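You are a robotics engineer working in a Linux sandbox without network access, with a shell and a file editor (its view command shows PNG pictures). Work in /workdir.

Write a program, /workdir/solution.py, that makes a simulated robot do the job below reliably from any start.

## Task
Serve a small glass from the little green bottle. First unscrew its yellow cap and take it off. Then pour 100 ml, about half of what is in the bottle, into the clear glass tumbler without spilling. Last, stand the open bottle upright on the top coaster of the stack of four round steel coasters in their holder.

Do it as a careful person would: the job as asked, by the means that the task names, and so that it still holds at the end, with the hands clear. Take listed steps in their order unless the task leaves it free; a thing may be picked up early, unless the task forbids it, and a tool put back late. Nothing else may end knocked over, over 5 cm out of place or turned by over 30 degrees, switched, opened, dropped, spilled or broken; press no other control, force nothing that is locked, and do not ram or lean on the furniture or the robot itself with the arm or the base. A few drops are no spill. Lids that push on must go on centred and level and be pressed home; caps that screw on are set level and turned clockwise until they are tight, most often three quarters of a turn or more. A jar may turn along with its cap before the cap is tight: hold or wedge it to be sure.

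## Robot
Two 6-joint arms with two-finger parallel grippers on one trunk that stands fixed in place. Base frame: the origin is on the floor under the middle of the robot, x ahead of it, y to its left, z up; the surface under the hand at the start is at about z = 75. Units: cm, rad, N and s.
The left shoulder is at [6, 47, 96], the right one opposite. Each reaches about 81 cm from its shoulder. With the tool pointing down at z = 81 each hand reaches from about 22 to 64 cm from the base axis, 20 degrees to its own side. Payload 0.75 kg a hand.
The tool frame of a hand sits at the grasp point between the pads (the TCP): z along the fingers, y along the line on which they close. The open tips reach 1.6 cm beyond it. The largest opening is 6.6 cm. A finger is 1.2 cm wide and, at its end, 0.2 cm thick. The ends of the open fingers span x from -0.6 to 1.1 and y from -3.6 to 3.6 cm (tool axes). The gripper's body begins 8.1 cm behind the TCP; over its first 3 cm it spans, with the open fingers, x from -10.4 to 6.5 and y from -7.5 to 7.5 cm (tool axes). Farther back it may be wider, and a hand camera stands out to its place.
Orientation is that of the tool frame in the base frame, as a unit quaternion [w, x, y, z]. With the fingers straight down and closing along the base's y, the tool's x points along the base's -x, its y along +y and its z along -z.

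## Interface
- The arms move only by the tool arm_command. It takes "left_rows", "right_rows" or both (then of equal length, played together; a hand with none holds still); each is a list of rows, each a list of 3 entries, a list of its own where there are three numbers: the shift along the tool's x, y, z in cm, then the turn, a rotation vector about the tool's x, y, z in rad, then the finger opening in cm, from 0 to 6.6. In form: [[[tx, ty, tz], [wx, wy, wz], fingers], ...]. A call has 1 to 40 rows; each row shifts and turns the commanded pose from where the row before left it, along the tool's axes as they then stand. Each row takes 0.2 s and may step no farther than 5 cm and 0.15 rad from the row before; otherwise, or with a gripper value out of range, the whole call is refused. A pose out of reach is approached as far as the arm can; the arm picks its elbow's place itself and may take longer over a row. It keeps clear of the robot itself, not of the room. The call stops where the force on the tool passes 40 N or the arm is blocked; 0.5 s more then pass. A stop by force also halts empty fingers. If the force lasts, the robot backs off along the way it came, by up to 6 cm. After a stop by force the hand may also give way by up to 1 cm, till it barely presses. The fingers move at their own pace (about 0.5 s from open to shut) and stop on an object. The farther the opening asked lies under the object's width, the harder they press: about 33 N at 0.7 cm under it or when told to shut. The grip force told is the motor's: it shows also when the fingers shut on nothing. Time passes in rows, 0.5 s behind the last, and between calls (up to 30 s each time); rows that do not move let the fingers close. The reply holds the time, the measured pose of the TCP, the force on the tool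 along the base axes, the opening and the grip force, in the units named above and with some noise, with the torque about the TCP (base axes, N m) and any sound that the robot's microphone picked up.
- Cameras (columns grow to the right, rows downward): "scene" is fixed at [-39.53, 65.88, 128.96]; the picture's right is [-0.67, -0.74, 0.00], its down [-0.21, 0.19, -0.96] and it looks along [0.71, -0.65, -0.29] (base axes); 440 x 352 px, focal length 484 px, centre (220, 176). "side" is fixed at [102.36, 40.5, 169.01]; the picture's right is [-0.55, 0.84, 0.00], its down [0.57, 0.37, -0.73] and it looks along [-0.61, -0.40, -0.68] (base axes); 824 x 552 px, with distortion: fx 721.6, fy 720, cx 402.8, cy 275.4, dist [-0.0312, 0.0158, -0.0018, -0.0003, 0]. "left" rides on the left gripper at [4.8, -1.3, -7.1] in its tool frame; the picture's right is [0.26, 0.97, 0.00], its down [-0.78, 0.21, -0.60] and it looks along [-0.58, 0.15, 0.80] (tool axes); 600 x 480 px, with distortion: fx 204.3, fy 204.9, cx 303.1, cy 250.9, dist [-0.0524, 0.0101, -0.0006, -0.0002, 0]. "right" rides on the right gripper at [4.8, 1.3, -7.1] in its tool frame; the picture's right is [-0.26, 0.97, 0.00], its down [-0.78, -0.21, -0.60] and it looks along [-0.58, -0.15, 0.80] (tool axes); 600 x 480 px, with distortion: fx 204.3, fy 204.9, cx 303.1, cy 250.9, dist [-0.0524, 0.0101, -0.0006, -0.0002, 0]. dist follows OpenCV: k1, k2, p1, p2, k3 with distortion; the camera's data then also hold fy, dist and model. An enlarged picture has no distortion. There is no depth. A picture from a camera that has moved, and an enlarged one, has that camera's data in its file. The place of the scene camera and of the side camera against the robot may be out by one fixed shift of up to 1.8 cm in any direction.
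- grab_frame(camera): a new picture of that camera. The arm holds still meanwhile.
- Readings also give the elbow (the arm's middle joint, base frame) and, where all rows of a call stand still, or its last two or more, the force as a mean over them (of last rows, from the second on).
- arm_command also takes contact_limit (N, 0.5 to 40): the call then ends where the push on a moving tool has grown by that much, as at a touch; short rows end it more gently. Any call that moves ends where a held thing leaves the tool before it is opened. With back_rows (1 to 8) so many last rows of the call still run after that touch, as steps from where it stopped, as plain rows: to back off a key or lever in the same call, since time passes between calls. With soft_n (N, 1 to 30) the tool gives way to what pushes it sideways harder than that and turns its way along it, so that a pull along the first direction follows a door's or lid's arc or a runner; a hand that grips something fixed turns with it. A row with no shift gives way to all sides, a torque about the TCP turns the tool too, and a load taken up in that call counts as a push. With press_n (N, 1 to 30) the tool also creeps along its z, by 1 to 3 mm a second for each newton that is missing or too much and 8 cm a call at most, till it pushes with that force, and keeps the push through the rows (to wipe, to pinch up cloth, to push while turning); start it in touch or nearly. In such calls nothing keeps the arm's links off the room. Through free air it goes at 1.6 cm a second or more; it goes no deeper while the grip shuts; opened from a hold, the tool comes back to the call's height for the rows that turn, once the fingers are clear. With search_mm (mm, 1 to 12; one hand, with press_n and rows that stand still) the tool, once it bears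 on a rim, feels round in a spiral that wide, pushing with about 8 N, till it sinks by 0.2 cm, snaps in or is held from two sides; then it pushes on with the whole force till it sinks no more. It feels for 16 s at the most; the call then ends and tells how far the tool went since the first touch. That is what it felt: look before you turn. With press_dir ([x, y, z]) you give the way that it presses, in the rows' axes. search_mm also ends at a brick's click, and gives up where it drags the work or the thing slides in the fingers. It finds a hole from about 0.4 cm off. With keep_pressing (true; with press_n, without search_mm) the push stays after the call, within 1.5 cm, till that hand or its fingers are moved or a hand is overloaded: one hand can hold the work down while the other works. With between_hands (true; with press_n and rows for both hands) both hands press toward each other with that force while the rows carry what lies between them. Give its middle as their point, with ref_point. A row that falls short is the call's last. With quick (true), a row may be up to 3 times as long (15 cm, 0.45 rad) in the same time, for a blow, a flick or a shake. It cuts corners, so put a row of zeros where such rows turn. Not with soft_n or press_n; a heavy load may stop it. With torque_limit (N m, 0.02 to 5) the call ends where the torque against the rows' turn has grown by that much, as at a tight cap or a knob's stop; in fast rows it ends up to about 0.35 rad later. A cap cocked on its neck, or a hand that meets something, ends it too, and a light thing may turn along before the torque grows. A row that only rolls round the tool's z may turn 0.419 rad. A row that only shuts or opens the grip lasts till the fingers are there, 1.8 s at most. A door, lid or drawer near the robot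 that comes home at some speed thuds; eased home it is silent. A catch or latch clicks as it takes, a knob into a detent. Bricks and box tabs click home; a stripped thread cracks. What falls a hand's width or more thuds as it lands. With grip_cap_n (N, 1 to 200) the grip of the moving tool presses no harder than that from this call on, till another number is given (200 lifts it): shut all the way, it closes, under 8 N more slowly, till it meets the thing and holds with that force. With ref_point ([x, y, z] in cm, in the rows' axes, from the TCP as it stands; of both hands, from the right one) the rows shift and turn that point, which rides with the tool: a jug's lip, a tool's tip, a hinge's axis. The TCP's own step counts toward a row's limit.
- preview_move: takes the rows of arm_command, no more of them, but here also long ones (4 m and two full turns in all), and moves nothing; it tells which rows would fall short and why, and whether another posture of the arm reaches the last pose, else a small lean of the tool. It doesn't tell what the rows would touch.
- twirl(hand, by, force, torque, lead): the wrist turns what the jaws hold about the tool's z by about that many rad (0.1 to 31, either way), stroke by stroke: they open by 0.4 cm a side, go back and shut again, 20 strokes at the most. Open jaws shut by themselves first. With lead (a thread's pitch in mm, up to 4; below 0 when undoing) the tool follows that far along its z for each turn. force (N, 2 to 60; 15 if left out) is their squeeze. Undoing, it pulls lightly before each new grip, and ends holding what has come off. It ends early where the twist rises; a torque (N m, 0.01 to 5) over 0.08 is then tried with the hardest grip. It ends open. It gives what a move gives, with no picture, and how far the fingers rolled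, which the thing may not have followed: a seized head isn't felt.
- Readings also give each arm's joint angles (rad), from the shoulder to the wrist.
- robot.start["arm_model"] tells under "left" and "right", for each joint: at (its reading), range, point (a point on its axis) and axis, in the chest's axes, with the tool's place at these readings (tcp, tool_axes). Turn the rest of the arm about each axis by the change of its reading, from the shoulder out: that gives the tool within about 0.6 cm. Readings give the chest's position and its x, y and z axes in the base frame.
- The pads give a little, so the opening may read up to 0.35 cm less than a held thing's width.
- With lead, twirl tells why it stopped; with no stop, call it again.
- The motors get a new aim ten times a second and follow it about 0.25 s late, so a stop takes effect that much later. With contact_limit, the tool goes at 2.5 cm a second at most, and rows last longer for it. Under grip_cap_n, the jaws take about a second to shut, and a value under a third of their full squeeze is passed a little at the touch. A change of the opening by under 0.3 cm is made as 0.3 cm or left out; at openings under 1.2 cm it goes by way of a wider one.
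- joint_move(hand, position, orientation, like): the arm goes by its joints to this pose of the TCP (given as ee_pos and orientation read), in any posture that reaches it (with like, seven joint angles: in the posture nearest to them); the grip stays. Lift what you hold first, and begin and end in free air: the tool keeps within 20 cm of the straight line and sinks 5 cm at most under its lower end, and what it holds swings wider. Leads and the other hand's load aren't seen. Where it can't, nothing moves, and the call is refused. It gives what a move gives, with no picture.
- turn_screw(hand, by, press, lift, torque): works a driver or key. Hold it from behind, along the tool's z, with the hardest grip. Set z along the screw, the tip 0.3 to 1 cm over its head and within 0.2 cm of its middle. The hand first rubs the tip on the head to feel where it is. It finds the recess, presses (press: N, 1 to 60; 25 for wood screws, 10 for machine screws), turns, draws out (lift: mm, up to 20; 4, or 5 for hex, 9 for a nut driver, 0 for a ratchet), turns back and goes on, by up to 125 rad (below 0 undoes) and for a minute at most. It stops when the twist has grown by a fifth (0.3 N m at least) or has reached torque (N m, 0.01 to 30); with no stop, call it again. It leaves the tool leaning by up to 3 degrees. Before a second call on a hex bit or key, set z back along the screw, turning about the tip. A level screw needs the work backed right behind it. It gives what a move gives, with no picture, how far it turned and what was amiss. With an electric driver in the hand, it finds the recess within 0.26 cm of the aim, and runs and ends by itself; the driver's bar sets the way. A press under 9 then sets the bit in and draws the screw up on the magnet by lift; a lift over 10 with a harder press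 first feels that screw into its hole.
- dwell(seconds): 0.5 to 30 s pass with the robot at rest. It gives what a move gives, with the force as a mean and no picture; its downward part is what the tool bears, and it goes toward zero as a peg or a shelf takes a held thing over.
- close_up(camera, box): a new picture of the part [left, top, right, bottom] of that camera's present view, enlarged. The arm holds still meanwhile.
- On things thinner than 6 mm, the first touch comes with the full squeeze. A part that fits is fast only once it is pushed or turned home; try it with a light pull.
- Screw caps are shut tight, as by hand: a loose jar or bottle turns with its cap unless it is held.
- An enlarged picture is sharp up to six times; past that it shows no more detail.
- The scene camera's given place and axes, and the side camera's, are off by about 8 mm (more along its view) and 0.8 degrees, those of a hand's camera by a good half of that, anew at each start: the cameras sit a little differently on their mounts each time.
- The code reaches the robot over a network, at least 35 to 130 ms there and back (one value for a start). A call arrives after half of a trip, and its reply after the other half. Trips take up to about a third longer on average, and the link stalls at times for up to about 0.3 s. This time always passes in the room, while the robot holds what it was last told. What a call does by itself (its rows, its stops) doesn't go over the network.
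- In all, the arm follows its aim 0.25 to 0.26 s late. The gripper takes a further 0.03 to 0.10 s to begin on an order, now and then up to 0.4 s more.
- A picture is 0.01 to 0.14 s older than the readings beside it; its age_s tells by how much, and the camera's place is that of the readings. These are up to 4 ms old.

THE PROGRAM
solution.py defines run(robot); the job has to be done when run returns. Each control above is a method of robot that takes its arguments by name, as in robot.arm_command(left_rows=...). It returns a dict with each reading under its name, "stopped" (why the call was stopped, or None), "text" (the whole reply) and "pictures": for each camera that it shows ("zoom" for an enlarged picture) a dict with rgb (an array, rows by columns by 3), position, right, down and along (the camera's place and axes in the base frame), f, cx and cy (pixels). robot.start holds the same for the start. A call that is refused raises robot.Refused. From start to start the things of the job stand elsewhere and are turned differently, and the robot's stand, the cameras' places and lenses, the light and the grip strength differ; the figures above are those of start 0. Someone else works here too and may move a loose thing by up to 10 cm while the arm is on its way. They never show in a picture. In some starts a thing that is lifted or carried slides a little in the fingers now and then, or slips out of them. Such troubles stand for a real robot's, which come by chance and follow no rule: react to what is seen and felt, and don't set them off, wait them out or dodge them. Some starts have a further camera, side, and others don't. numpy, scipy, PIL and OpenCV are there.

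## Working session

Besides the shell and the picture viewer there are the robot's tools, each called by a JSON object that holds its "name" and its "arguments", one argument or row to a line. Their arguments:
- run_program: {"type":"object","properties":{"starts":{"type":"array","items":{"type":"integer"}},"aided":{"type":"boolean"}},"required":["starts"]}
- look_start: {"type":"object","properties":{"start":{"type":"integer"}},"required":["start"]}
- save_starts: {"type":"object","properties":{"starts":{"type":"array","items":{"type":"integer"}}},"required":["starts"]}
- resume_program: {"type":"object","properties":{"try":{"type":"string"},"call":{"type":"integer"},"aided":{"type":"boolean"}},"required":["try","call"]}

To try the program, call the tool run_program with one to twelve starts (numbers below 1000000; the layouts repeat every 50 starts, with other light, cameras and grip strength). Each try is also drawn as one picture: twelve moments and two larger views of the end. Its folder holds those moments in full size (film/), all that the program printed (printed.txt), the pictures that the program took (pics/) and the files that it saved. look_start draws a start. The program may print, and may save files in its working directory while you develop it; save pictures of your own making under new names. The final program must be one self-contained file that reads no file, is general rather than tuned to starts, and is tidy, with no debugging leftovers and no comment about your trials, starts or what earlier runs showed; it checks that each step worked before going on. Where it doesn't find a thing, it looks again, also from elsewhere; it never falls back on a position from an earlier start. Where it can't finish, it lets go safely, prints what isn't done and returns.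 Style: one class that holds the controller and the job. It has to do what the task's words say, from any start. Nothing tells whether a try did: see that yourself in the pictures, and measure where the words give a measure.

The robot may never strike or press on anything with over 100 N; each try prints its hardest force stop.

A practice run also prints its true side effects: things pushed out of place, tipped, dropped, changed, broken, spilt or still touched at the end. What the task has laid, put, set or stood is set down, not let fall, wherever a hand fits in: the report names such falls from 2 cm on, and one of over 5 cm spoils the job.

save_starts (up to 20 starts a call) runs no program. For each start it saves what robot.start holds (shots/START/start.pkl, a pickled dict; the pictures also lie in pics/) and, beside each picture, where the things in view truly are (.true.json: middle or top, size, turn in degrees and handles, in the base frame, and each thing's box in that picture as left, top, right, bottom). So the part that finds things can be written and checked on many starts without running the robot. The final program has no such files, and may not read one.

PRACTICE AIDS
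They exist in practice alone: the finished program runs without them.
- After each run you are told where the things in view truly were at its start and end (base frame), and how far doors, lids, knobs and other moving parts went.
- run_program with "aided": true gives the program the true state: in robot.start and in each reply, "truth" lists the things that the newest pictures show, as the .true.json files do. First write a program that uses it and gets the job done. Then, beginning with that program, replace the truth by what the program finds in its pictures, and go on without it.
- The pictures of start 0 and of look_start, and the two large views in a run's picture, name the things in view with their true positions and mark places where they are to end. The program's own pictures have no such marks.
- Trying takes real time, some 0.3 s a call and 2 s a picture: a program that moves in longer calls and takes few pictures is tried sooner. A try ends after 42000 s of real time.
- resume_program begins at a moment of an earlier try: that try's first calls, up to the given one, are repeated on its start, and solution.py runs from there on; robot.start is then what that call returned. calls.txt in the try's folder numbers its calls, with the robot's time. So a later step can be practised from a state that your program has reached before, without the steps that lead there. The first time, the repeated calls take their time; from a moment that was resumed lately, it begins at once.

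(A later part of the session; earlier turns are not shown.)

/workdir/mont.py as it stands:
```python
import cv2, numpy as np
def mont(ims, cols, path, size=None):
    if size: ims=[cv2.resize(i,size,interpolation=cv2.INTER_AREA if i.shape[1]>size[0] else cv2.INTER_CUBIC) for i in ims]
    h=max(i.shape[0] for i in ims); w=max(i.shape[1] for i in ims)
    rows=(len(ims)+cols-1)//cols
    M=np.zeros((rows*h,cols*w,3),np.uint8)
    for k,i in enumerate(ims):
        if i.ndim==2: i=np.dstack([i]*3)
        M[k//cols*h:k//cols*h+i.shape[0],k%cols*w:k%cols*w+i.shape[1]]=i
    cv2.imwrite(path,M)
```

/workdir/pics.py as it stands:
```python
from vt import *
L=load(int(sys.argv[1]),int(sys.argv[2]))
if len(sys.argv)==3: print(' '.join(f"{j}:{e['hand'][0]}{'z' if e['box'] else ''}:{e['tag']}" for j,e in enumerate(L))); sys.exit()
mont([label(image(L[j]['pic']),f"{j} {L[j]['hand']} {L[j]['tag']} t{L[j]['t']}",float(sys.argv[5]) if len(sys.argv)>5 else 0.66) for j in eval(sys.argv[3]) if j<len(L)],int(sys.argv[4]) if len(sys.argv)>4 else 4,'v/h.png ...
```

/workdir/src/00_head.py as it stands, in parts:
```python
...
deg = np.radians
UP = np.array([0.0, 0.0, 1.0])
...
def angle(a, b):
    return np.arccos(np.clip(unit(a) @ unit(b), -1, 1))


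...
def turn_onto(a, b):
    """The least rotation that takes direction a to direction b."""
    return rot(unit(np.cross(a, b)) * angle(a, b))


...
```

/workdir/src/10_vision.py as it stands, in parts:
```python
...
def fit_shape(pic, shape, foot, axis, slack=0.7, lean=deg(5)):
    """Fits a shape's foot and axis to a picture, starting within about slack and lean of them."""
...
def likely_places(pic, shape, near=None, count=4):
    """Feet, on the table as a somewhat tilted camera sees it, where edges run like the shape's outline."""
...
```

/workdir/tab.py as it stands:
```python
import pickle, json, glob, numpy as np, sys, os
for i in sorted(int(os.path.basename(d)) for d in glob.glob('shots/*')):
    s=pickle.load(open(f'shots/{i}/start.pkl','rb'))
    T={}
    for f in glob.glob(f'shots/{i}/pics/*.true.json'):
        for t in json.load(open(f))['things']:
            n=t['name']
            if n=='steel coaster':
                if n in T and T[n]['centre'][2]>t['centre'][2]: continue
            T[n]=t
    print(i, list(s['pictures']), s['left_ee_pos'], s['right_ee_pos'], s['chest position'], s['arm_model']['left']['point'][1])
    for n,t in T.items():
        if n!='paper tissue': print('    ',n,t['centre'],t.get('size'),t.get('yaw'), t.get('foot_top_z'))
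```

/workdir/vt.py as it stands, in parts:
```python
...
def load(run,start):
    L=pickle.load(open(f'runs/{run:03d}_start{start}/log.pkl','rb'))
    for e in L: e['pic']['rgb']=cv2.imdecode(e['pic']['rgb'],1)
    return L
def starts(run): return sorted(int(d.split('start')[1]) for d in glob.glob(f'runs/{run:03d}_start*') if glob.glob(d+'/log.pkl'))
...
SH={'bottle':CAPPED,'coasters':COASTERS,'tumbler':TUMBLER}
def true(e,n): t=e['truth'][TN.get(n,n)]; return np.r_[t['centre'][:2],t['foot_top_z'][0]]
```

```bash
cd /workdir; python3 tab.py; cat t_m.py t_n.py t_q.py; cat shots/0/pics/000_side.true.json | head -c 3000
```

```text
0 ['scene', 'right', 'left', 'side'] [32.5, 14.13, 104.77] [33.04, -12.7, 104.72] [-0.0, 0.0, 96.0] [6.0, 47.0, 0.0]
     smoothie bottle [49.3, 3.4, 82.4] [5.6, 5.6, 14.8] 49.0 [75.0, 89.8]
     tumbler [44.4, -10.3, 79.6] [8.0, 7.8, 9.2] 45.0 [75.0, 84.2]
     steel coaster [46.0, 14.0, 77.7] [8.2, 8.2, 0.7] -90.0 [77.4, 78.1]
     lid [49.3, 3.4, 89.4] [4.1, 4.1, 1.5] 49.0 [88.6, 90.1]
     coaster holder [46.0, 14.0, 76.8] [9.7, 9.7, 3.6] -90.0 [75.0, 78.6]
     tissue box [27.2, 37.5, 81.4] [11.4, 11.4, 12.8] -70.0 [75.0, 87.8]
     marble paperweight [63.5, 21.9, 78.6] [8.5, 8.5, 7.2] -80.0 [75.0, 82.2]
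1 ['scene', 'right', 'left', 'side'] [32.15, 14.81, 104.79] [33.38, -11.77, 104.72] [-0.0, 0.0, 96.02] [6.0, 47.0, 0.0]
     smoothie bottle [38.5, 0.8, 82.4] [5.6, 5.6, 14.8] 38.0 [75.0, 89.8]
     tumbler [59.4, -6.1, 79.6] [8.0, 7.8, 9.2] 12.0 [75.0, 84.2]
     steel coaster [46.0, 19.0, 77.7] [8.2, 8.2, 0.7] -90.0 [77.4, 78.1]
     lid [38.5, 0.8, 89.4] [4.1, 4.1, 1.5] 38.0 [88.6, 90.1]
     coaster holder [46.0, 19.0, 76.8] [9.7, 9.7, 3.6] -90.0 [75.0, 78.6]
     marble paperweight [58.3, 21.0, 78.6] [8.5, 8.5, 7.2] -80.0 [75.0, 82.2]
     tissue box [27.2, 42.5, 81.4] [11.4, 11.4, 12.8] -70.0 [75.0, 87.8]
2 ['scene', 'right', 'left', 'side'] [29.92, 19.08, 109.76] [28.63, -4.26, 104.67] [0.0, 0.01, 96.01] [6.0, 47.0, 0.0]
     smoothie bottle [38.2, 6.9, 82.4] [5.6, 5.6, 14.8] -119.0 [75.0, 89.8]
     tumbler [59.0, 5.8, 79.6] [8.0, 7.8, 9.2] 152.0 [75.0, 84.2]
     steel coaster [46.0, 19.0, 77.7] [8.2, 8.2, 0.7] -90.0 [77.4, 78.1]
     lid [38.2, 6.9, 89.4] [4.1, 4.1, 1.5] -119.0 [88.6, 90.1]
     coaster holder [46.0, 19.0, 76.8] [9.7, 9.7, 3.6] -90.0 [75.0, 78.6]
     tissue box [27.2, 42.5, 81.4] [11.4, 11.4, 12.8] -70.0 [75.0, 87.8]
3 ['scene', 'right', 'left', 'side'] [36.48, 20.49, 104.75] [26.78, -11.2, 109.28] [0.01, 0.01, 95.99] [6.0, 47.0, 0.0]
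     smoothie bottle [35.4, -1.4, 82.4] [5.6, 5.6, 14.8] 115.0 [75.0, 89.8]
     tumbler [55.5, -4.8, 79.6] [8.0, 7.8, 9.2] 176.0 [75.0, 84.2]
     steel coaster [46.0, 14.0, 77.7] [8.2, 8.2, 0.7] -90.0 [77.4, 78.1]
     lid [35.4, -1.4, 89.4] [4.1, 4.1, 1.5] 115.0 [88.6, 90.1]
     coaster holder [46.0, 14.0, 76.8] [9.7, 9.7, 3.6] -90.0 [75.0, 78.6]
     tissue box [27.2, 37.5, 81.4] [11.4, 11.4, 12.8] -70.0 [75.0, 87.8]
     marble paperweight [63.5, 12.2, 78.6] [8.5, 8.5, 7.2] -80.0 [75.0, 82.2]
     potted ivy [37.0, 58.2, 84.1] [41.7, 37.1, 36.4] -90.0 [65.9, 102.3]
4 ['scene', 'right', 'left', 'side'] [31.84, 15.56, 104.8] [26.85, -10.99, 108.3] [0.0, -0.02, 96.01] [6.0, 47.0, 0.0]
     smoothie bottle [35.6, -3.4, 82.4] [5.6, 5.6, 14.8] 47.0 [75.0, 89.8]
     tumbler [46.5, 4.4, 79.6] [8.0, 7.8, 9.2] 167.0 [75.0, 84.2]
     steel coaster [46.0, 19.0, 77.7] [8.2, 8.2, 0.7] -90.0 [77.4, 78.1]
     lid [35.6, -3.4, 89.4] [4.1, 4.1, 1.5] 47.0 [88.6, 90.1]
     coaster holder [46.0, 19.0, 76.8] [9.7, 9.7, 3.6] -90.0 [75.0, 78.6]
     tissue box [27.2, 42.5, 81.4] [11.4, 11.4, 12.8] -70.0 [75.0, 87.8]
     marble paperweight [63.5, 11.9, 78.6] [8.5, 8.5, 7.2] -80.0 [75.0, 82.2]
5 ['scene', 'right', 'left', 'side'] [29.55, 19.52, 111.14] [28.69, -4.33, 104.64] [0.01, 0.01, 96.0] [6.0, 47.0, 0.0]
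     smoothie bottle [45.4, 9.5, 82.4] [5.6, 5.6, 14.8] -13.0 [75.0, 89.8]
     tumbler [55.7, 5.9, 79.6] [8.0, 7.8, 9.2] 152.0 [75.0, 84.2]
     steel coaster [46.0, 19.0, 77.7] [8.2, 8.2, 0.7] -90.0 [77.4, 78.1]
     lid [45.4, 9.5, 89.4] [4.1, 4.1, 1.5] -13.0 [88.6, 90.1]
     tissue box [27.2, 42.5, 81.4] [11.4, 11.4, 12.8] -70.0 [75.0, 87.8]
     coaster holder [46.0, 19.0, 76.8] [9.7, 9.7, 3.6] -90.0 [75.0, 78.6]
6 ['scene', 'right', 'left', 'side'] [27.77, 8.61, 110.64] [36.64, -20.16, 104.84] [-0.0, 0.01, 96.01] [6.0, 47.0, 0.0]
     smoothie bottle [40.4, -11.3, 82.4] [5.6, 5.6, 14.8] -97.0 [75.0, 89.8]
     tumbler [50.7, -0.9, 79.6] [8.0, 7.8, 9.2] 176.0 [75.0, 84.2]
     steel coaster [46.0, 14.0, 77.7] [8.2, 8.2, 0.7] -90.0 [77.4, 78.1]
     lid [40.4, -11.3, 89.4] [4.1, 4.1, 1.5] -97.0 [88.6, 90.1]
     coaster holder [46.0, 14.0, 76.8] [9.7, 9.7, 3.6] -90.0 [75.0, 78.6]
     tissue box [27.2, 37.5, 81.4] [11.4, 11.4, 12.8] -70.0 [75.0, 87.8]
7 ['scene', 'right', 'left', 'side'] [28.02, 7.66, 107.03] [30.64, -17.72, 107.55] [-0.01, 0.0, 96.0] [6.0, 47.0, 0.0]
     smoothie bottle [34.1, -9.3, 82.4] [5.6, 5.6, 14.8] 49.0 [75.0, 89.8]
     tumbler [48.6, -2.0, 79.6] [8.0, 7.8, 9.2] -132.0 [75.0, 84.2]
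     steel coaster [46.0, 14.0, 77.7] [8.2, 8.2, 0.7] -90.0 [77.4, 78.1]
     lid [34.1, -9.3, 89.4] [4.1, 4.1, 1.5] 49.0 [88.6, 90.1]
     coaster holder [46.0, 14.0, 76.8] [9.7, 9.7, 3.6] -90.0 [75.0, 78.6]
     tissue box [27.2, 37.5, 81.4] [11.4, 11.4, 12.8] -70.0 [75.0, 87.8]
8 ['scene', 'right', 'left', 'side'] [32.81, 13.3, 104.78] [33.33, -12.11, 104.76] [-0.0, -0.0, 95.99] [6.0, 47.0, 0.0]
     smoothie bottle [47.6, -3.8, 82.4] [5.6, 5.6, 14.8] -130.0 [75.0, 89.8]
     tumbler [58.9, -1.6, 79.6] [8.0, 7.8, 9.2] 49.0 [75.0, 84.2]
     steel coaster [46.0, 14.0, 77.7] [8.2, 8.2, 0.7] -90.0 [77.4, 78.1]
     lid [47.6, -3.8, 89.4] [4.1, 4.1, 1.5] -130.0 [88.6, 90.1]
     coaster holder [46.0, 14.0, 76.8] [9.7, 9.7, 3.6] -90.0 [75.0, 78.6]
     tissue box [27.2, 37.5, 81.4] [11.4, 11.4, 12.8] -70.0 [75.0, 87.8]
     marble paperweight [68.0, 16.0, 78.6] [8.5, 8.5, 7.2] -80.0 [75.0, 82.2]
9 ['scene', 'right', 'left', 'side'] [36.67, 20.3, 104.88] [31.72, -15.78, 108.9] [-0.01, 0.01, 96.0] [6.0, 47.0, 0.0]
     smoothie bottle [45.8, -2.5, 82.4] [5.6, 5.6, 14.8] -137.0 [75.0, 89.8]
     tumbler [57.3, -2.2, 79.6] [8.0, 7.8, 9.2] 113.0 [75.0, 84.2]
     steel coaster [46.0, 14.0, 77.7] [8.2, 8.2, 0.7] -90.0 [77.4, 78.1]
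     lid [45.8, -2.5, 89.4] [4.1, 4.1, 1.5] -137.0 [88.6, 90.1]
     coaster holder [46.0, 14.0, 76.8] [9.7, 9.7, 3.6] -90.0 [75.0, 78.6]
     tissue box [27.2, 37.5, 81.4] [11.4, 11.4, 12.8] -70.0 [75.0, 87.8]
     marble paperweight [57.1, 16.0, 78.6] [8.5, 8.5, 7.2] -80.0 [75.0, 82.2]
     potted ivy [37.0, 58.2, 84.1] [41.7, 37.1, 36.4] -90.0 [65.9, 102.3]
10 ['scene', 'right', 'left', 'side'] [27.19, 10.01, 110.26] [33.37, -11.82, 104.78] [-0.0, 0.0, 96.01] [6.0, 47.0, 0.0]
     smoothie bottle [48.3, -0.4, 82.4] [5.6, 5.6, 14.8] -79.0 [75.0, 89.8]
     tumbler [43.8, -9.5, 79.6] [8.0, 7.8, 9.2] -2.0 [75.0, 84.2]
     steel coaster [46.0, 14.0, 77.7] [8.2, 8.2, 0.7] -90.0 [77.4, 78.1]
     lid [48.3, -0.4, 89.4] [4.1, 4.1, 1.5] -79.0 [88.6, 90.1]
     coaster holder [46.0, 14.0, 76.8] [9.7, 9.7, 3.6] -90.0 [75.0, 78.6]
     tissue box [27.2, 37.5, 81.4] [11.4, 11.4, 12.8] -70.0 [75.0, 87.8]
11 ['scene', 'right', 'left', 'side'] [32.67, 13.72, 104.75] [27.6, -8.98, 107.83] [-0.01, -0.0, 96.0] [6.0, 47.0, 0.0]
     smoothie bottle [40.2, -4.9, 82.4] [5.6, 5.6, 14.8] -169.0 [75.0, 89.8]
     tumbler [53.5, -0.8, 79.6] [8.0, 7.8, 9.2] -48.0 [75.0, 84.2]
     steel coaster [46.0, 14.0, 77.7] [8.2, 8.2, 0.7] -90.0 [77.4, 78.1]
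     lid [40.2, -4.9, 89.4] [4.1, 4.1, 1.5] -169.0 [88.6, 90.1]
     coaster holder [46.0, 14.0, 76.8] [9.7, 9.7, 3.6] -90.0 [75.0, 78.6]
     tissue box [27.2, 37.5, 81.4] [11.4, 11.4, 12.8] -70.0 [75.0, 87.8]
     marble paperweight [63.5, 20.8, 78.6] [8.5, 8.5, 7.2] -80.0 [75.0, 82.2]
12 ['scene', 'right', 'left', 'side'] [36.42, 20.62, 104.82] [33.52, -11.44, 104.75] [-0.02, 0.0, 95.99] [6.0, 47.0, 0.0]
     smoothie bottle [46.2, 1.8, 82.4] [5.6, 5.6, 14.8] -152.0 [75.0, 89.8]
     tumbler [59.7, -7.1, 79.6] [8.0, 7.8, 9.2] 90.0 [75.0, 84.2]
     steel coaster [46.0, 14.0, 77.7] [8.2, 8.2, 0.7] -90.0 [77.4, 78.1]
     lid [46.2, 1.8, 89.4] [4.1, 4.1, 1.5] -152.0 [88.6, 90.1]
     coaster holder [46.0, 14.0, 76.8] [9.7, 9.7, 3.6] -90.0 [75.0, 78.6]
     tissue box [27.2, 37.5, 81.4] [11.4, 11.4, 12.8] -70.0 [75.0, 87.8]
     marble paperweight [63.5, 19.0, 78.6] [8.5, 8.5, 7.2] -80.0 [75.0, 82.2]
     potted ivy [37.0, 58.2, 84.1] [41.7, 37.1, 36.4] -90.0 [65.9, 102.3]
13 ['scene', 'right', 'left', 'side'] [27.46, 9.31, 108.91] [31.42, -16.36, 104.84] [-0.01, -0.0, 96.0] [6.0, 47.0, 0.0]
     smoothie bottle [36.1, -11.5, 82.4] [5.6, 5.6, 14.8] -63.0 [75.0, 89.8]
     tumbler [57.6, -2.2, 79.6] [8.0, 7.8, 9.2] -149.0 [75.0, 84.2]
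     steel coaster [46.0, 14.0, 77.7] [8.2, 8.2, 0.7] -90.0 [77.4, 78.1]
     lid [36.1, -11.5, 89.4] [4.1, 4.1, 1.5] -63.0 [88.6, 90.1]
     coaster holder [46.0, 14.0, 76.8] [9.7, 9.7, 3.6] -90.0 [75.0, 78.6]
     tissue box [27.2, 37.5, 81.4] [11.4, 11.4, 12.8] -70.0 [75.0, 87.8]
14 ['scene', 'right', 'left', 'side'] [32.01, 15.28, 104.8] [33.08, -12.63, 104.81] [0.0, -0.0, 96.0] [6.0, 47.0, 0.0]
     smoothie bottle [34.4, 1.9, 82.4] [5.6, 5.6, 14.8] 150.0 [75.0, 89.8]
     tumbler [50.6, -3.0, 79.6] [8.0, 7.8, 9.2] 167.0 [75.0, 84.2]
     steel coaster [46.0, 19.0, 77.7] [8.2, 8.2, 0.7] -90.0 [77.4, 78.1]
     lid [34.4, 1.9, 89.4] [4.1, 4.1, 1.5] 150.0 [88.6, 90.1]
     coaster holder [46.0, 19.0, 76.8] [9.7, 9.7, 3.6] -90.0 [75.0, 78.6]
     tissue box [27.2, 42.5, 81.4] [11.4, 11.4, 12.8] -70.0 [75.0, 87.8]
     marble paperweight [63.5, 29.2, 78.6] [8.5, 8.5, 7.2] -80.0 [75.0, 82.2]
15 ['scene', 'right', 'left', 'side'] [29.43, 19.8, 113.9] [33.3, -12.07, 104.81] [-0.01, -0.0, 95.99] [6.0, 47.0, 0.0]
     smoothie bottle [43.0, 4.7, 82.4] [5.6, 5.6, 14.8] 123.0 [75.0, 89.8]
     tumbler [59.1, 0.9, 79.6] [8.0, 7.8, 9.2] -168.0 [75.0, 84.2]
     steel coaster [46.0, 19.0, 77.7] [8.2, 8.2, 0.7] -90.0 [77.4, 78.1]
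     lid [43.0, 4.7, 89.4] [4.1, 4.1, 1.5] 123.0 [88.6, 90.1]
     tissue box [27.2, 42.5, 81.4] [11.4, 11.4, 12.8] -70.0 [75.0, 87.8]
     coaster holder [46.0, 19.0, 76.8] [9.7, 9.7, 3.6] -90.0 [75.0, 78.6]
16 ['scene', 'right', 'left', 'side'] [28.37, 21.27, 113.07] [28.76, -3.67, 104.69] [0.01, 0.02, 96.0] [6.0, 47.0, 0.0]
     smoothie bottle [36.8, 5.6, 82.4] [5.6, 5.6, 14.8] -85.0 [75.0, 89.8]
     tumbler [48.4, 3.2, 79.6] [8.0, 7.8, 9.2] -33.0 [75.0, 84.2]
     steel coaster [46.0, 19.0, 77.7] [8.2, 8.2, 0.7] -90.0 [77.4, 78.1]
     lid [36.8, 5.6, 89.4] [4.1, 4.1, 1.5] -85.0 [88.6, 90.1]
     tissue box [27.2, 42.5, 81.4] [11.4, 11.4, 12.8] -70.0 [75.0, 87.8]
     coaster holder [46.0, 19.0, 76.8] [9.7, 9.7, 3.6] -90.0 [75.0, 78.6]
17 ['scene', 'right', 'left', 'side'] [35.22, 22.68, 107.62] [27.98, -7.65, 104.8] [-0.01, -0.02, 96.0] [6.0, 47.0, 0.0]
     smoothie bottle [41.0, 6.7, 82.4] [5.6, 5.6, 14.8] 132.0 [75.0, 89.8]
     tumbler [52.7, -1.4, 79.6] [8.0, 7.8, 9.2] 26.0 [75.0, 84.2]
     steel coaster [46.0, 19.0, 77.7] [8.2, 8.2, 0.7] -90.0 [77.4, 78.1]
     lid [41.0, 6.7, 89.4] [4.1, 4.1, 1.5] 132.0 [88.6, 90.1]
     coaster holder [46.0, 19.0, 76.8] [9.7, 9.7, 3.6] -90.0 [75.0, 78.6]
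     tissue box [27.2, 42.5, 81.4] [11.4, 11.4, 12.8] -70.0 [75.0, 87.8]
     marble paperweight [63.5, 24.2, 78.6] [8.5, 8.5, 7.2] -80.0 [75.0, 82.2]
     potted ivy [37.0, 63.2, 84.1] [41.7, 37.1, 36.4] -90.0 [65.9, 102.3]
18 ['scene', 'right', 'left', 'side'] [29.52, 19.57, 112.04] [34.01, -9.8, 104.72] [-0.0, -0.01, 96.0] [6.0, 47.0, 0.0]
     smoothie bottle [40.9, 1.6, 82.4] [5.6, 5.6, 14.8] 37.0 [75.0, 89.8]
     tumbler [58.9, 8.0, 79.6] [8.0, 7.8, 9.2] -47.0 [75.0, 84.2]
     steel coaster [46.0, 19.0, 77.7] [8.2, 8.2, 0.7] -90.0 [77.4, 78.1]
     lid [40.9, 1.6, 89.4] [4.1, 4.1, 1.5] 37.0 [88.6, 90.1]
     coaster holder [46.0, 19.0, 76.8] [9.7, 9.7, 3.6] -90.0 [75.0, 78.6]
     tissue box [27.2, 42.5, 81.4] [11.4, 11.4, 12.8] -70.0 [75.0, 87.8]
19 ['scene', 'right', 'left', 'side'] [33.84, 10.66, 104.7] [35.7, -21.85, 104.85] [0.01, 0.0, 96.01] [6.0, 47.0, 0.0]
     smoothie bottle [39.9, -8.6, 82.4] [5.6, 5.6, 14.8] -150.0 [75.0, 89.8]
     tumbler [57.6, -1.2, 79.6] [8.0, 7.8, 9.2] -40.0 [75.0, 84.2]
     steel coaster [46.0, 14.0, 77.7] [8.2, 8.2, 0.7] -90.0 [77.4, 78.1]
     lid [39.9, -8.6, 89.4] [4.1, 4.1, 1.5] -150.0 [88.6, 90.1]
     coaster holder [46.0, 14.0, 76.8] [9.7, 9.7, 3.6] -90.0 [75.0, 78.6]
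     tissue box [27.2, 37.5, 81.4] [11.4, 11.4, 12.8] -70.0 [75.0, 87.8]
     marble paperweight [63.5, 20.3, 78.6] [8.5, 8.5, 7.2] -80.0 [75.0, 82.2]
20 ['scene', 'right', 'left', 'side'] [31.94, 15.29, 104.74] [26.86, -11.01, 109.44] [-0.01, 0.01, 96.0] [6.0, 47.0, 0.0]
     smoothie bottle [48.4, -6.5, 82.4] [5.6, 5.6, 14.8] 168.0 [75.0, 89.8]
     tumbler [59.1, -6.1, 79.6] [8.0, 7.8, 9.2] 42.0 [75.0, 84.2]
     steel coaster [46.0, 19.0, 77.7] [8.2, 8.2, 0.7] -90.0 [77.4, 78.1]
     lid [48.4, -6.5, 89.4] [4.1, 4.1, 1.5] 168.0 [88.6, 90.1]
     coaster holder [46.0, 19.0, 76.8] [9.7, 9.7, 3.6] -90.0 [75.0, 78.6]
     tissue box [27.2, 42.5, 81.4] [11.4, 11.4, 12.8] -70.0 [75.0, 87.8]
     marble paperweight [63.5, 12.7, 78.6] [8.5, 8.5, 7.2] -80.0 [75.0, 82.2]
21 ['scene', 'right', 'left', 'side'] [32.59, 13.88, 104.78] [35.16, -22.71, 104.89] [0.0, -0.01, 96.0] [6.0, 47.0, 0.0]
     smoothie bottle [33.1, -9.4, 82.4] [5.6, 5.6, 14.8] -15.0 [75.0, 89.8]
     tumbler [50.7, -1.4, 79.6] [8.0, 7.8, 9.2] 99.0 [75.0, 84.2]
     steel coaster [46.0, 14.0, 77.7] [8.2, 8.2, 0.7] -90.0 [77.4, 78.1]
     lid [33.1, -9.4, 89.4] [4.1, 4.1, 1.5] -15.0 [88.6, 90.1]
     coaster holder [46.0, 14.0, 76.8] [9.7, 9.7, 3.6] -90.0 [75.0, 78.6]
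     tissue box [27.2, 37.5, 81.4] [11.4, 11.4, 12.8] -70.0 [75.0, 87.8]
     marble paperweight [58.0, 16.0, 78.6] [8.5, 8.5, 7.2] -80.0 [75.0, 82.2]
22 ['scene', 'right', 'left', 'side'] [29.98, 18.9, 113.04] [32.59, -13.9, 104.81] [-0.0, 0.02, 96.01] [6.0, 47.0, 0.0]
     smoothie bottle [39.8, 1.3, 82.4] [5.6, 5.6, 14.8] -135.0 [75.0, 89.8]
     tumbler [52.8, -2.6, 79.6] [8.0, 7.8, 9.2] -157.0 [75.0, 84.2]
     steel coaster [46.0, 14.0, 77.7] [8.2, 8.2, 0.7] -90.0 [77.4, 78.1]
     lid [39.8, 1.3, 89.4] [4.1, 4.1, 1.5] -135.0 [88.6, 90.1]
     tissue box [27.2, 37.5, 81.4] [11.4, 11.4, 12.8] -70.0 [75.0, 87.8]
     coaster holder [46.0, 14.0, 76.8] [9.7, 9.7, 3.6] -90.0 [75.0, 78.6]
23 ['scene', 'right', 'left', 'side'] [31.07, 17.09, 104.8] [31.55, -16.08, 104.83] [0.0, -0.02, 95.99] [6.0, 47.0, 0.0]
     smoothie bottle [33.4, -1.0, 82.4] [5.6, 5.6, 14.8] -100.0 [75.0, 89.8]
     tumbler [50.4, -11.5, 79.6] [8.0, 7.8, 9.2] -76.0 [75.0, 84.2]
     steel coaster [46.0, 14.0, 77.7] [8.2, 8.2, 0.7] -90.0 [77.4, 78.1]
     lid [33.4, -1.0, 89.4] [4.1, 4.1, 1.5] -100.0 [88.6, 90.1]
     coaster holder [46.0, 14.0, 76.8] [9.7, 9.7, 3.6] -90.0 [75.0, 78.6]
     tissue box [27.2, 37.5, 81.4] [11.4, 11.4, 12.8] -70.0 [75.0, 87.8]
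     marble paperweight [58.8, 16.0, 78.6] [8.5, 8.5, 7.2] -80.0 [75.0, 82.2]
     potted ivy [37.0, 58.2, 84.1] [41.7, 37.1, 36.4] -90.0 [65.9, 102.3]
24 ['scene', 'right', 'left', 'side'] [28.96, 20.46, 113.68] [27.46, -9.28, 107.49] [-0.01, 0.01, 95.98] [6.0, 47.0, 0.0]
     smoothie bottle [45.8, 8.2, 82.4] [5.6, 5.6, 14.8] -137.0 [75.0, 89.8]
     tumbler [53.0, -5.4, 79.6] [8.0, 7.8, 9.2] 59.0 [75.0, 84.2]
     steel coaster [46.0, 19.0, 77.7] [8.2, 8.2, 0.7] -90.0 [77.4, 78.1]
     lid [45.8, 8.2, 89.4] [4.1, 4.1, 1.5] -137.0 [88.6, 90.1]
     tissue box [27.2, 42.5, 81.4] [11.4, 11.4, 12.8] -70.0 [75.0, 87.8]
     coaster holder [46.0, 19.0, 76.8] [9.7, 9.7, 3.6] -90.0 [75.0, 78.6]
25 ['scene', 'right', 'left', 'side'] [28.21, 6.86, 104.68] [31.38, -16.43, 109.12] [0.01, -0.02, 96.03] [6.0, 47.0, 0.0]
     smoothie bottle [42.2, -6.5, 82.4] [5.6, 5.6, 14.8] -54.0 [75.0, 89.8]
     tumbler [57.4, -10.9, 79.6] [8.0, 7.8, 9.2] 151.0 [75.0, 84.2]
     steel coaster [46.0, 14.0, 77.7] [8.2, 8.2, 0.7] -90.0 [77.4, 78.1]
     lid [42.2, -6.5, 89.4] [4.1, 4.1, 1.5] -54.0 [88.6, 90.1]
     coaster holder [46.0, 14.0, 76.8] [9.7, 9.7, 3.6] -90.0 [75.0, 78.6]
     tissue box [27.2, 37.5, 81.4] [11.4, 11.4, 12.8] -70.0 [75.0, 87.8]
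26 ['scene', 'right', 'left', 'side'] [36.42, 20.66, 104.79] [28.51, -5.18, 104.74] [-0.01, -0.01, 96.01] [6.0, 47.0, 0.0]
     smoothie bottle [40.8, 5.6, 82.4] [5.6, 5.6, 14.8] 104.0 [75.0, 89.8]
     tumbler [54.6, -3.3, 79.6] [8.0, 7.8, 9.2] 28.0 [75.0, 84.2]
     steel coaster [46.0, 19.0, 77.7] [8.2, 8.2, 0.7] -90.0 [77.4, 78.1]
     lid [40.8, 5.6, 89.4] [4.1, 4.1, 1.5] 104.0 [88.6, 90.1]
     coaster holder [46.0, 19.0, 76.8] [9.7, 9.7, 3.6] -90.0 [75.0, 78.6]
     tissue box [27.2, 42.5, 81.4] [11.4, 11.4, 12.8] -70.0 [75.0, 87.8]
     marble paperweight [63.5, 16.1, 78.6] [8.5, 8.5, 7.2] -80.0 [75.0, 82.2]
     potted ivy [37.0, 63.2, 84.1] [41.7, 37.1, 36.4] -90.0 [65.9, 102.3]
27 ['scene', 'right', 'left', 'side'] [32.11, 15.0, 104.82] [31.72, -15.74, 104.83] [0.0, -0.01, 96.0] [6.0, 47.0, 0.0]
     smoothie bottle [39.6, -8.4, 82.4] [5.6, 5.6, 14.8] -116.0 [75.0, 89.8]
     tumbler [51.1, 3.4, 79.6] [8.0, 7.8, 9.2] 81.0 [75.0, 84.2]
     steel coaster [46.0, 14.0, 77.7] [8.2, 8.2, 0.7] -90.0 [77.4, 78.1]
     lid [39.6, -8.4, 89.4] [4.1, 4.1, 1.5] -116.0 [88.6, 90.1]
     coaster holder [46.0, 14.0, 76.8] [9.7, 9.7, 3.6] -90.0 [75.0, 78.6]
     tissue box [27.2, 37.5, 81.4] [11.4, 11.4, 12.8] -70.0 [75.0, 87.8]
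     marble paperweight [63.5, 20.8, 78.6] [8.5, 8.5, 7.2] -80.0 [75.0, 82.2]
     potted ivy [37.0, 58.2, 84.1] [41.7, 37.1, 36.4] -90.0 [65.9, 102.3]
28 ['scene', 'right', 'left', 'side'] [33.33, 11.95, 104.74] [26.55, -11.75, 107.24] [-0.0, 0.0, 96.0] [6.0, 47.0, 0.0]
     smoothie bottle [42.2, -9.2, 82.4] [5.6, 5.6, 14.8] -125.0 [75.0, 89.8]
     tumbler [56.6, -4.8, 79.6] [8.0, 7.8, 9.2] 54.0 [75.0, 84.2]
     steel coaster [46.0, 14.0, 77.7] [8.2, 8.2, 0.7] -90.0 [77.4, 78.1]
     lid [42.2, -9.2, 89.4] [4.1, 4.1, 1.5] -125.0 [88.6, 90.1]
     coaster holder [46.0, 14.0, 76.8] [9.7, 9.7, 3.6] -90.0 [75.0, 78.6]
     tissue box [27.2, 37.5, 81.4] [11.4, 11.4, 12.8] -70.0 [75.0, 87.8]
     marble paperweight [63.5, 10.3, 78.6] [8.5, 8.5, 7.2] -80.0 [75.0, 82.2]
29 ['scene', 'right', 'left', 'side'] [32.27, 14.68, 104.77] [27.94, -7.77, 104.67] [0.01, 0.01, 96.01] [6.0, 47.0, 0.0]
     smoothie bottle [37.5, -3.1, 82.4] [5.6, 5.6, 14.8] -110.0 [75.0, 89.8]
     tumbler [51.7, -1.0, 79.6] [8.0, 7.8, 9.2] -119.0 [75.0, 84.2]
     steel coaster [46.0, 19.0, 77.7] [8.2, 8.2, 0.7] -90.0 [77.4, 78.1]
     lid [37.5, -3.1, 89.4] [4.1, 4.1, 1.5] -110.0 [88.6, 90.1]
     coaster holder [46.0, 19.0, 76.8] [9.7, 9.7, 3.6] -90.0 [75.0, 78.6]
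     tissue box [27.2, 42.5, 81.4] [11.4, 11.4, 12.8] -70.0 [75.0, 87.8]
     marble paperweight [63.5, 15.7, 78.6] [8.5, 8.5, 7.2] -80.0 [75.0, 82.2]
from vt import *
def local(p,sh,T):
    h=sh.profile[-1][0]/2; v=T+h*UP-p['position']; B=turn_onto(UP,v); best=None
    for a in(-2.4,-0.8,0.8,2.4):
        for b in(-2.4,-0.8,0.8,2.4):
            f=fit_shape(p,sh,T+(a*B[:,0]+b*B[:,1])*np.linalg.norm(v)/35,UP,0.7,deg(4))
            if best is None or f.quality>best.quality: best=f
    return best
if __name__=='__main__':
  out=[]
  for st in starts(10):
    for j,e in enumerate(load(10,st)):
        if e['tag'].startswith('one') and e['box'] and (st,j) not in ((2,18),(2,19),(2,23),(16,18),(9,10),(9,19),(23,10),(25,10)):
            n=e['tag'][4:]; f=local(e['pic'],SH[n],true(e,n)); e['pic'].pop('colours'); out.append((st,j,n,e,f))
  pickle.dump(out,open('v/pos.pkl','wb'))
from vt import *
def cast(p,f,sh): return unit(f.foot+f.axis*sh.profile[-1][0]/2-p['position'])
neg=[]
for st in starts(10):
    L=load(10,st)
    if len(L)<20: continue
    for j in (4,7,10,16,19,21,23):
        e=L[j]; p=e['pic']
        for n,sh in SH.items():
            h=sh.profile[-1][0]/2
            for s,c in likely_places(p,sh,None,4):
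                g=fit_shape(p,sh,c,UP,0.8,deg(5))
                if angle(cast(p,g,sh),true(e,n)+h*UP-p['position'])>0.13 and g.quality>0.25: neg.append((st,j,n,e,g))
        p.pop('colours'); p.pop('grain')
pickle.dump(neg,open('v/neg.pkl','wb'))
from vt import *
pos=pickle.load(open('v/pos.pkl','rb')); neg=pickle.load(open('v/neg.pkl','rb'))
def measures(p,sh,f):
    P,N,S=outline(sh,f.foot,f.axis,p['position']); px=project(p,P); ok=in_picture(p,px); P,N,px=P[ok],N[ok],px[ok]
    t=unit(project(p,P+0.05*np.cross(N,unit(P-p['position'])))-px); nrm=t[:,::-1]*[1,-1]
    c=colours(p); out=[]
    grid=px[:,None,None]+np.arange(-9,10)[:,None,None]*nrm[:,None,None]+np.arange(-5,6)[:,None]*t[:,None,None]
    V=sample(c,grid.reshape(len(px),-1,2)).reshape(len(px),19,11,3)
    for w in ([1,1,1],[1,.5,.3]):
        gn=(V[:,2:]-V[:,:-2])[:,:,1:-1]*w; gt=(V[:,:,2:]-V[:,:,:-2])[:,1:-1]*w
        En=(gn.mean(2)**2).sum(-1); Et=(gt**2).mean(2).sum(-1)
        for eps,k in ((0.05,4),(0.03,4),(0.03,10)):
            m=En/(En+k*Et+eps**2); out.append(m[:,7:10].max(1).mean())
        out.append(out[-1]-0.5*m.mean())
    return np.r_[f.quality,out]
for n in SH:
    A=np.array([measures(e['pic'],SH[n],f) for st,j,m,e,f in pos if m==n]); Bi=[(st,j) for st,j,m,e,f in neg if m==n]; B=np.array([measures(e['pic'],SH[n],f) for st,j,m,e,f in neg if m==n])
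    print(n,len(A),len(B)); print(' pos min',A.min(0),'\n pos 2nd',np.sort(A,0)[1],'\n pos med',np.median(A,0),'\n neg max',B.max(0),'\n neg 4th',np.sort(B,0)[-4],[Bi[i] for i in np.argsort(-B[:,3])[:5]])
{"time_s": 0.0, "things": [{"name": "smoothie bottle", "centre": [49.3, 3.4, 82.4], "size": [5.6, 5.6, 14.8], "yaw": 49.0, "tilt": 0, "foot_top_z": [75.0, 89.8], "box": [370, 383, 408, 444]}, {"name": "tumbler", "centre": [44.4, -10.3, 79.6], "size": [8.0, 7.8, 9.2], "yaw": 45.0, "tilt": 0, "foot_top_z": [75.0, 84.2], "box": [310, 327, 360, 397]}, {"name": "steel coaster", "centre": [46.0, 14.0, 77.7], "size": [8.2, 8.2, 0.7], "yaw": -90.0, "tilt": 0, "foot_top_z": [77.4, 78.1], "box": [433, 421, 487, 468]}, {"name": "lid", "centre": [49.3, 3.4, 89.4], "size": [4.1, 4.1, 1.5], "yaw": 49.0, "tilt": 0, "foot_top_z": [88.6, 90.1], "box": [374, 366, 402, 394]}, {"name": "paper tissue", "centre": [27.3, 37.5, 87.3], "corners": [[28.4, 34.6, 93.5], [26.4, 40.6, 93.5], [25.7, 39.8, 86.5], [27.7, 34.6, 93.5]], "top_z": 93.5, "own_corners": [[26.3, 39.9, 81.0], [28.1, 34.9, 81.0], [28.4, 34.6, 93.5], [26.4, 40.6, 93.5]], "lies_open": 0.05, "box": [647, 352, 701, 396]}, {"name": "steel coaster", "centre": [46.0, 14.0, 77.0], "size": [8.2, 8.2, 0.7], "yaw": -90.0, "tilt": 0, "foot_top_z": [76.7, 77.4], "box": [433, 447, 487, 471]}, {"name": "steel coaster", "centre": [46.0, 14.0, 76.3], "size": [8.2, 8.2, 0.7], "yaw": -90.0, "tilt": 0, "foot_top_z": [76.0, 76.7], "box": [433, 451, 487, 474]}, {"name": "steel coaster", "centre": [46.0, 14.0, 75.6], "size": [8.2, 8.2, 0.7], "yaw": -90.0, "tilt": 0, "foot_top_z": [75.3, 76.0], "box": [433, 454, 487, 476]}, {"name": "coaster holder", "centre": [46.0, 14.0, 76.8], "size": [9.7, 9.7, 3.6], "yaw": -90.0, "tilt": 0, "foot_top_z": [75.0, 78.6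], "box": [429, 416, 492, 480]}, {"name": "tissue box", "centre": [27.2, 37.5, 81.4], "size": [11.4, 11.4, 12.8], "yaw": -70.0, "tilt": 0, "foot_top_z": [75.0, 87.8], "box": [611, 350, 712, 472]}, {"name": "marble paperweight", "centre": [63.5, 21.9, 78.6], "size": [8.5, 8.5, 7.2], "yaw": -80.0, "tilt": 0, "foot_top_z": [75.0, 82.2], "box": [407, 518, 486, 559]}]}
```

View /workdir/start0/pics/000_side.png

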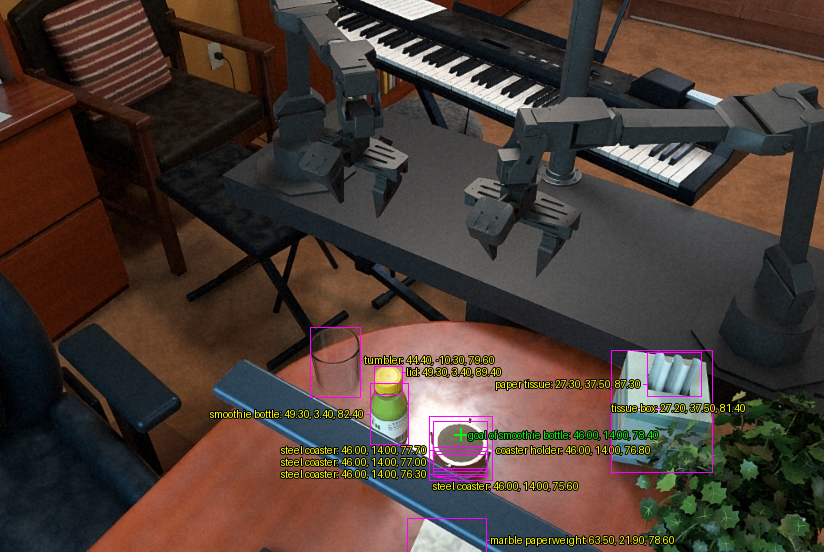

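```bash
cd /workdir; python3 pics.py 10 9 "[3,12,9,19,20,21,22,23]" 4 0.66
```

```text
(no output)
```

View /workdir/v/h.png

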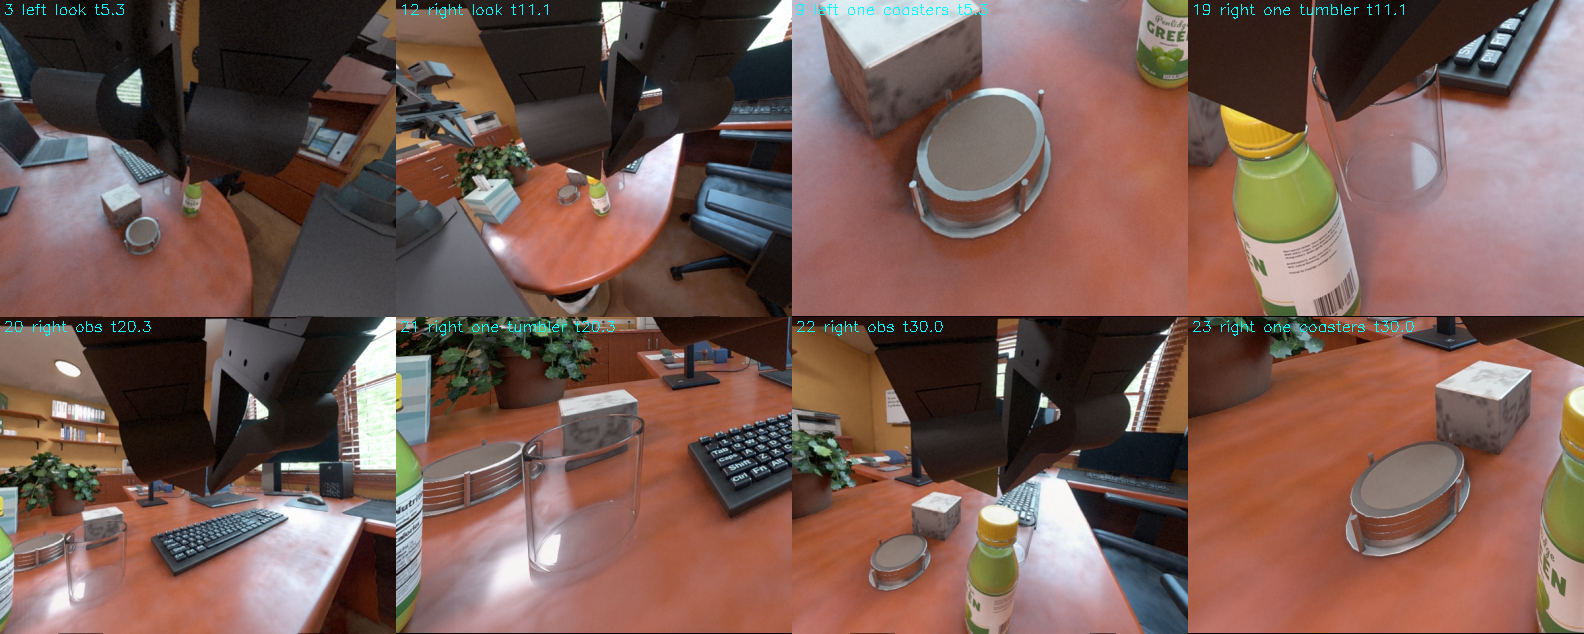

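```bash
cd /workdir; cat > t_s.py <<'E'
from vt import *
import sys
def level(tcp,f): return tcp+turn_onto(f.axis,UP)@(f.foot-tcp)
out=[]
for st in starts(10):
    L=load(10,st)
    if len(L)<20: continue
    for idx in ((4,5,6,7),(13,14,15,16)):
        t0=time.time()
        for n,sh in SH.items():
            e=L[idx[0]]; tcp=e['pose'][e['hand']][0]
            c=sorted([(s,j,foot) for j in idx for s,foot in likely_places(L[j]['pic'],sh,None,3)],key=lambda x:-x[0])[:7]
            rows=[]
            for s,j,foot in c:
                f=fit_shape(L[j]['pic'],sh,foot,UP,0.8,deg(5)); w=level(tcp,f); err=np.linalg.norm((w-true(e,n))[:2])
                ok=abs(w[2]-75)<2.5 and angle(f.axis,UP)<deg(9)
                rows.append((f.quality,s,err,ok,w,j)); out.append((st,j,n,s,f,w,err,ok))
            rows.sort(key=lambda r:-r[0])
            print(st,e['hand'][0],n[:4],' '.join(f"{'T' if r[2]<4 else 'f'}{'' if r[3] else 'x'}:{r[0]:.2f}/{r[1]:.2f}"+(f"({r[2]:.1f},{r[4][2]-75:.1f})" if r[2]<4 else '') for r in rows[:6]))
pickle.dump(out,open('v/cand.pkl','wb'))
E
time python3 t_s.py
```

```text
0 l bott T:0.69/0.48(1.7,-0.2) T:0.66/0.49(1.4,-0.4) T:0.65/0.48(1.3,-0.4) T:0.62/0.43(1.1,-0.5) fx:0.40/0.33 f:0.33/0.32
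0 l coas T:0.80/0.56(1.3,-1.1) T:0.78/0.50(1.3,-1.0) fx:0.48/0.32 fx:0.47/0.35 fx:0.38/0.33 fx:0.38/0.33
0 l tumb T:0.62/0.40(1.0,0.1) T:0.59/0.43(0.9,0.0) T:0.53/0.39(0.8,-0.0) fx:0.38/0.31 fx:0.37/0.35 fx:0.26/0.28
0 r bott T:0.62/0.46(1.6,0.2) T:0.57/0.42(1.8,0.0) T:0.55/0.42(1.8,0.0) T:0.51/0.37(1.7,-0.2) fx:0.21/0.29 fx:0.21/0.25
0 r coas T:0.58/0.55(1.6,0.5) T:0.57/0.61(1.3,1.3) T:0.54/0.47(1.6,0.8) fx:0.39/0.35 fx:0.36/0.31 f:0.36/0.33
0 r tumb T:0.59/0.47(1.2,-0.4) T:0.56/0.42(1.4,-0.4) fx:0.44/0.30 fx:0.44/0.34 fx:0.39/0.37 f:0.26/0.30
2 l bott T:0.66/0.64(0.6,0.4) T:0.58/0.58(0.6,0.4) T:0.42/0.37(0.6,0.3) fx:0.34/0.26 f:0.34/0.39 f:0.30/0.35
2 l coas T:0.81/0.59(1.0,-0.7) T:0.80/0.47(1.0,-0.6) fx:0.62/0.38 fx:0.59/0.45 fx:0.52/0.32 fx:0.41/0.32
2 l tumb T:0.57/0.40(1.2,0.1) T:0.53/0.37(1.2,-0.3) fx:0.36/0.35 fx:0.35/0.31 fx:0.27/0.30 fx:0.26/0.32
2 r bott T:0.72/0.59(1.0,0.4) T:0.68/0.51(0.8,0.0) T:0.61/0.35(0.7,0.7) fx:0.36/0.35 fx:0.29/0.20 f:0.28/0.32
2 r coas fx:0.59/0.27 fx:0.52/0.35 T:0.40/0.25(1.7,-0.3) Tx:0.40/0.27(0.7,7.7) Tx:0.35/0.34(1.4,-10.8) Tx:0.31/0.26(2.7,-12.0)
2 r tumb fx:0.40/0.34 fx:0.32/0.29 fx:0.32/0.24 fx:0.29/0.21 fx:0.27/0.19 fx:0.19/0.20
4 l bott T:0.70/0.52(1.3,0.7) T:0.67/0.47(1.2,0.7) T:0.59/0.27(1.2,1.6) f:0.43/0.36 f:0.34/0.31 fx:0.28/0.27
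4 l coas T:0.83/0.48(1.3,-0.1) T:0.81/0.62(1.6,-0.4) fx:0.56/0.32 fx:0.55/0.44 fx:0.55/0.50 fx:0.35/0.37
4 l tumb T:0.57/0.39(1.0,0.1) T:0.57/0.41(0.9,0.2) T:0.56/0.37(1.0,0.2) T:0.55/0.34(1.0,-0.0) fx:0.44/0.34 fx:0.39/0.30
4 r bott T:0.71/0.68(0.6,0.4) T:0.65/0.59(0.6,0.5) T:0.50/0.35(0.8,-0.1) f:0.34/0.35 fx:0.30/0.24 f:0.29/0.29
4 r coas fx:0.61/0.53 fx:0.56/0.44 T:0.56/0.46(2.5,-0.4) T:0.54/0.52(1.8,0.5) T:0.53/0.39(2.1,0.2) fx:0.45/0.38
4 r tumb T:0.50/0.30(1.2,0.5) fx:0.46/0.30 T:0.46/0.31(1.1,0.4) fx:0.46/0.35 fx:0.41/0.37 fx:0.34/0.29
9 l bott T:0.69/0.51(1.5,-0.5) T:0.59/0.50(1.4,-0.5) T:0.54/0.44(1.4,-0.6) Tx:0.45/0.32(1.0,-3.0) fx:0.30/0.26 fx:0.28/0.25
9 l coas T:0.73/0.63(1.5,-1.2) T:0.71/0.57(1.3,-1.1) f:0.40/0.23 fx:0.39/0.33 fx:0.39/0.37 fx:0.38/0.27
9 l tumb fx:0.39/0.31 fx:0.38/0.33 fx:0.36/0.27 fx:0.35/0.29 fx:0.34/0.22 fx:0.30/0.23
9 r bott T:0.69/0.45(1.5,-0.5) T:0.66/0.41(1.2,-0.7) Tx:0.48/0.25(1.1,-5.8) f:0.36/0.34 f:0.26/0.28 fx:0.25/0.29
9 r coas T:0.62/0.49(2.0,-0.1) T:0.61/0.56(1.8,-1.7) T:0.56/0.43(1.8,-0.5) fx:0.36/0.40 fx:0.33/0.34 fx:0.30/0.29
9 r tumb fx:0.47/0.33 fx:0.43/0.30 fx:0.40/0.32 fx:0.40/0.27 f:0.37/0.35 fx:0.33/0.30
16 l bott T:0.72/0.63(0.3,0.1) T:0.70/0.60(0.3,0.1) f:0.36/0.43 f:0.32/0.40 f:0.28/0.28 f:0.25/0.28
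16 l coas T:0.84/0.47(1.3,-0.3) T:0.83/0.58(1.5,-0.6) fx:0.63/0.48 fx:0.58/0.43 fx:0.50/0.37 fx:0.42/0.36
16 l tumb T:0.58/0.43(0.6,0.0) T:0.58/0.41(0.8,-0.1) T:0.57/0.41(0.8,-0.1) T:0.53/0.38(0.8,-0.1) fx:0.36/0.38 f:0.31/0.41
16 r bott T:0.75/0.65(0.9,-0.1) T:0.70/0.57(0.9,-0.1) T:0.64/0.31(1.8,1.8) f:0.41/0.35 f:0.26/0.22 f:0.26/0.29
16 r coas fx:0.63/0.37 fx:0.59/0.29 fx:0.53/0.45 fx:0.38/0.41 Tx:0.36/0.35(1.9,-6.3) Tx:0.33/0.30(1.7,-6.2)
16 r tumb T:0.45/0.30(1.1,0.2) T:0.44/0.30(1.0,0.1) T:0.43/0.30(1.2,0.2) T:0.40/0.28(1.2,0.3) f:0.36/0.36 fx:0.33/0.30
23 l bott T:0.59/0.51(1.1,-0.0) T:0.59/0.55(1.2,-0.0) fx:0.36/0.32 f:0.31/0.32 f:0.29/0.30 fx:0.28/0.23
23 l coas T:0.66/0.66(0.5,-1.5) T:0.65/0.61(0.6,-1.5) fx:0.53/0.24 fx:0.51/0.27 fx:0.32/0.28 fx:0.32/0.29
23 l tumb fx:0.37/0.34 fx:0.36/0.38 fx:0.29/0.25 fx:0.26/0.20 fx:0.26/0.32 fx:0.23/0.30
23 r bott T:0.66/0.54(0.6,0.1) T:0.62/0.46(0.5,0.1) f:0.28/0.36 f:0.25/0.30 f:0.24/0.26 fx:0.22/0.24
23 r coas Tx:0.47/0.50(2.1,-2.7) T:0.47/0.39(1.1,1.6) fx:0.47/0.33 Tx:0.46/0.46(1.7,-3.6) fx:0.35/0.36 fx:0.28/0.29
23 r tumb T:0.53/0.39(0.6,-0.9) T:0.53/0.43(0.5,-1.3) fx:0.44/0.27 fx:0.38/0.27 fx:0.36/0.28 f:0.27/0.31
25 l bott T:0.75/0.58(1.0,-0.1) T:0.71/0.46(1.4,-0.6) T:0.70/0.57(1.3,0.0) f:0.40/0.35 f:0.34/0.35 f:0.33/0.24
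25 l coas T:0.82/0.59(0.7,-1.1) T:0.78/0.53(0.6,-1.1) fx:0.53/0.30 fx:0.38/0.24 fx:0.38/0.37 fx:0.36/0.34
25 l tumb fx:0.38/0.33 fx:0.37/0.36 fx:0.36/0.26 fx:0.35/0.29 fx:0.33/0.31 f:0.33/0.27
25 r bott T:0.69/0.66(1.3,0.1) T:0.63/0.59(1.4,-0.0) T:0.45/0.34(1.3,0.6) T:0.44/0.28(2.5,2.0) f:0.38/0.34 f:0.37/0.29
25 r coas fx:0.66/0.49 T:0.62/0.62(2.1,-0.6) T:0.62/0.55(2.5,0.2) fx:0.60/0.58 T:0.57/0.45(2.5,0.6) fx:0.55/0.44
25 r tumb T:0.62/0.48(2.0,-0.0) T:0.59/0.43(1.9,-0.0) fx:0.48/0.38 f:0.41/0.40 fx:0.41/0.32 fx:0.30/0.37
real	1m54.309s
user	1m52.968s
sys	0m0.232s
```

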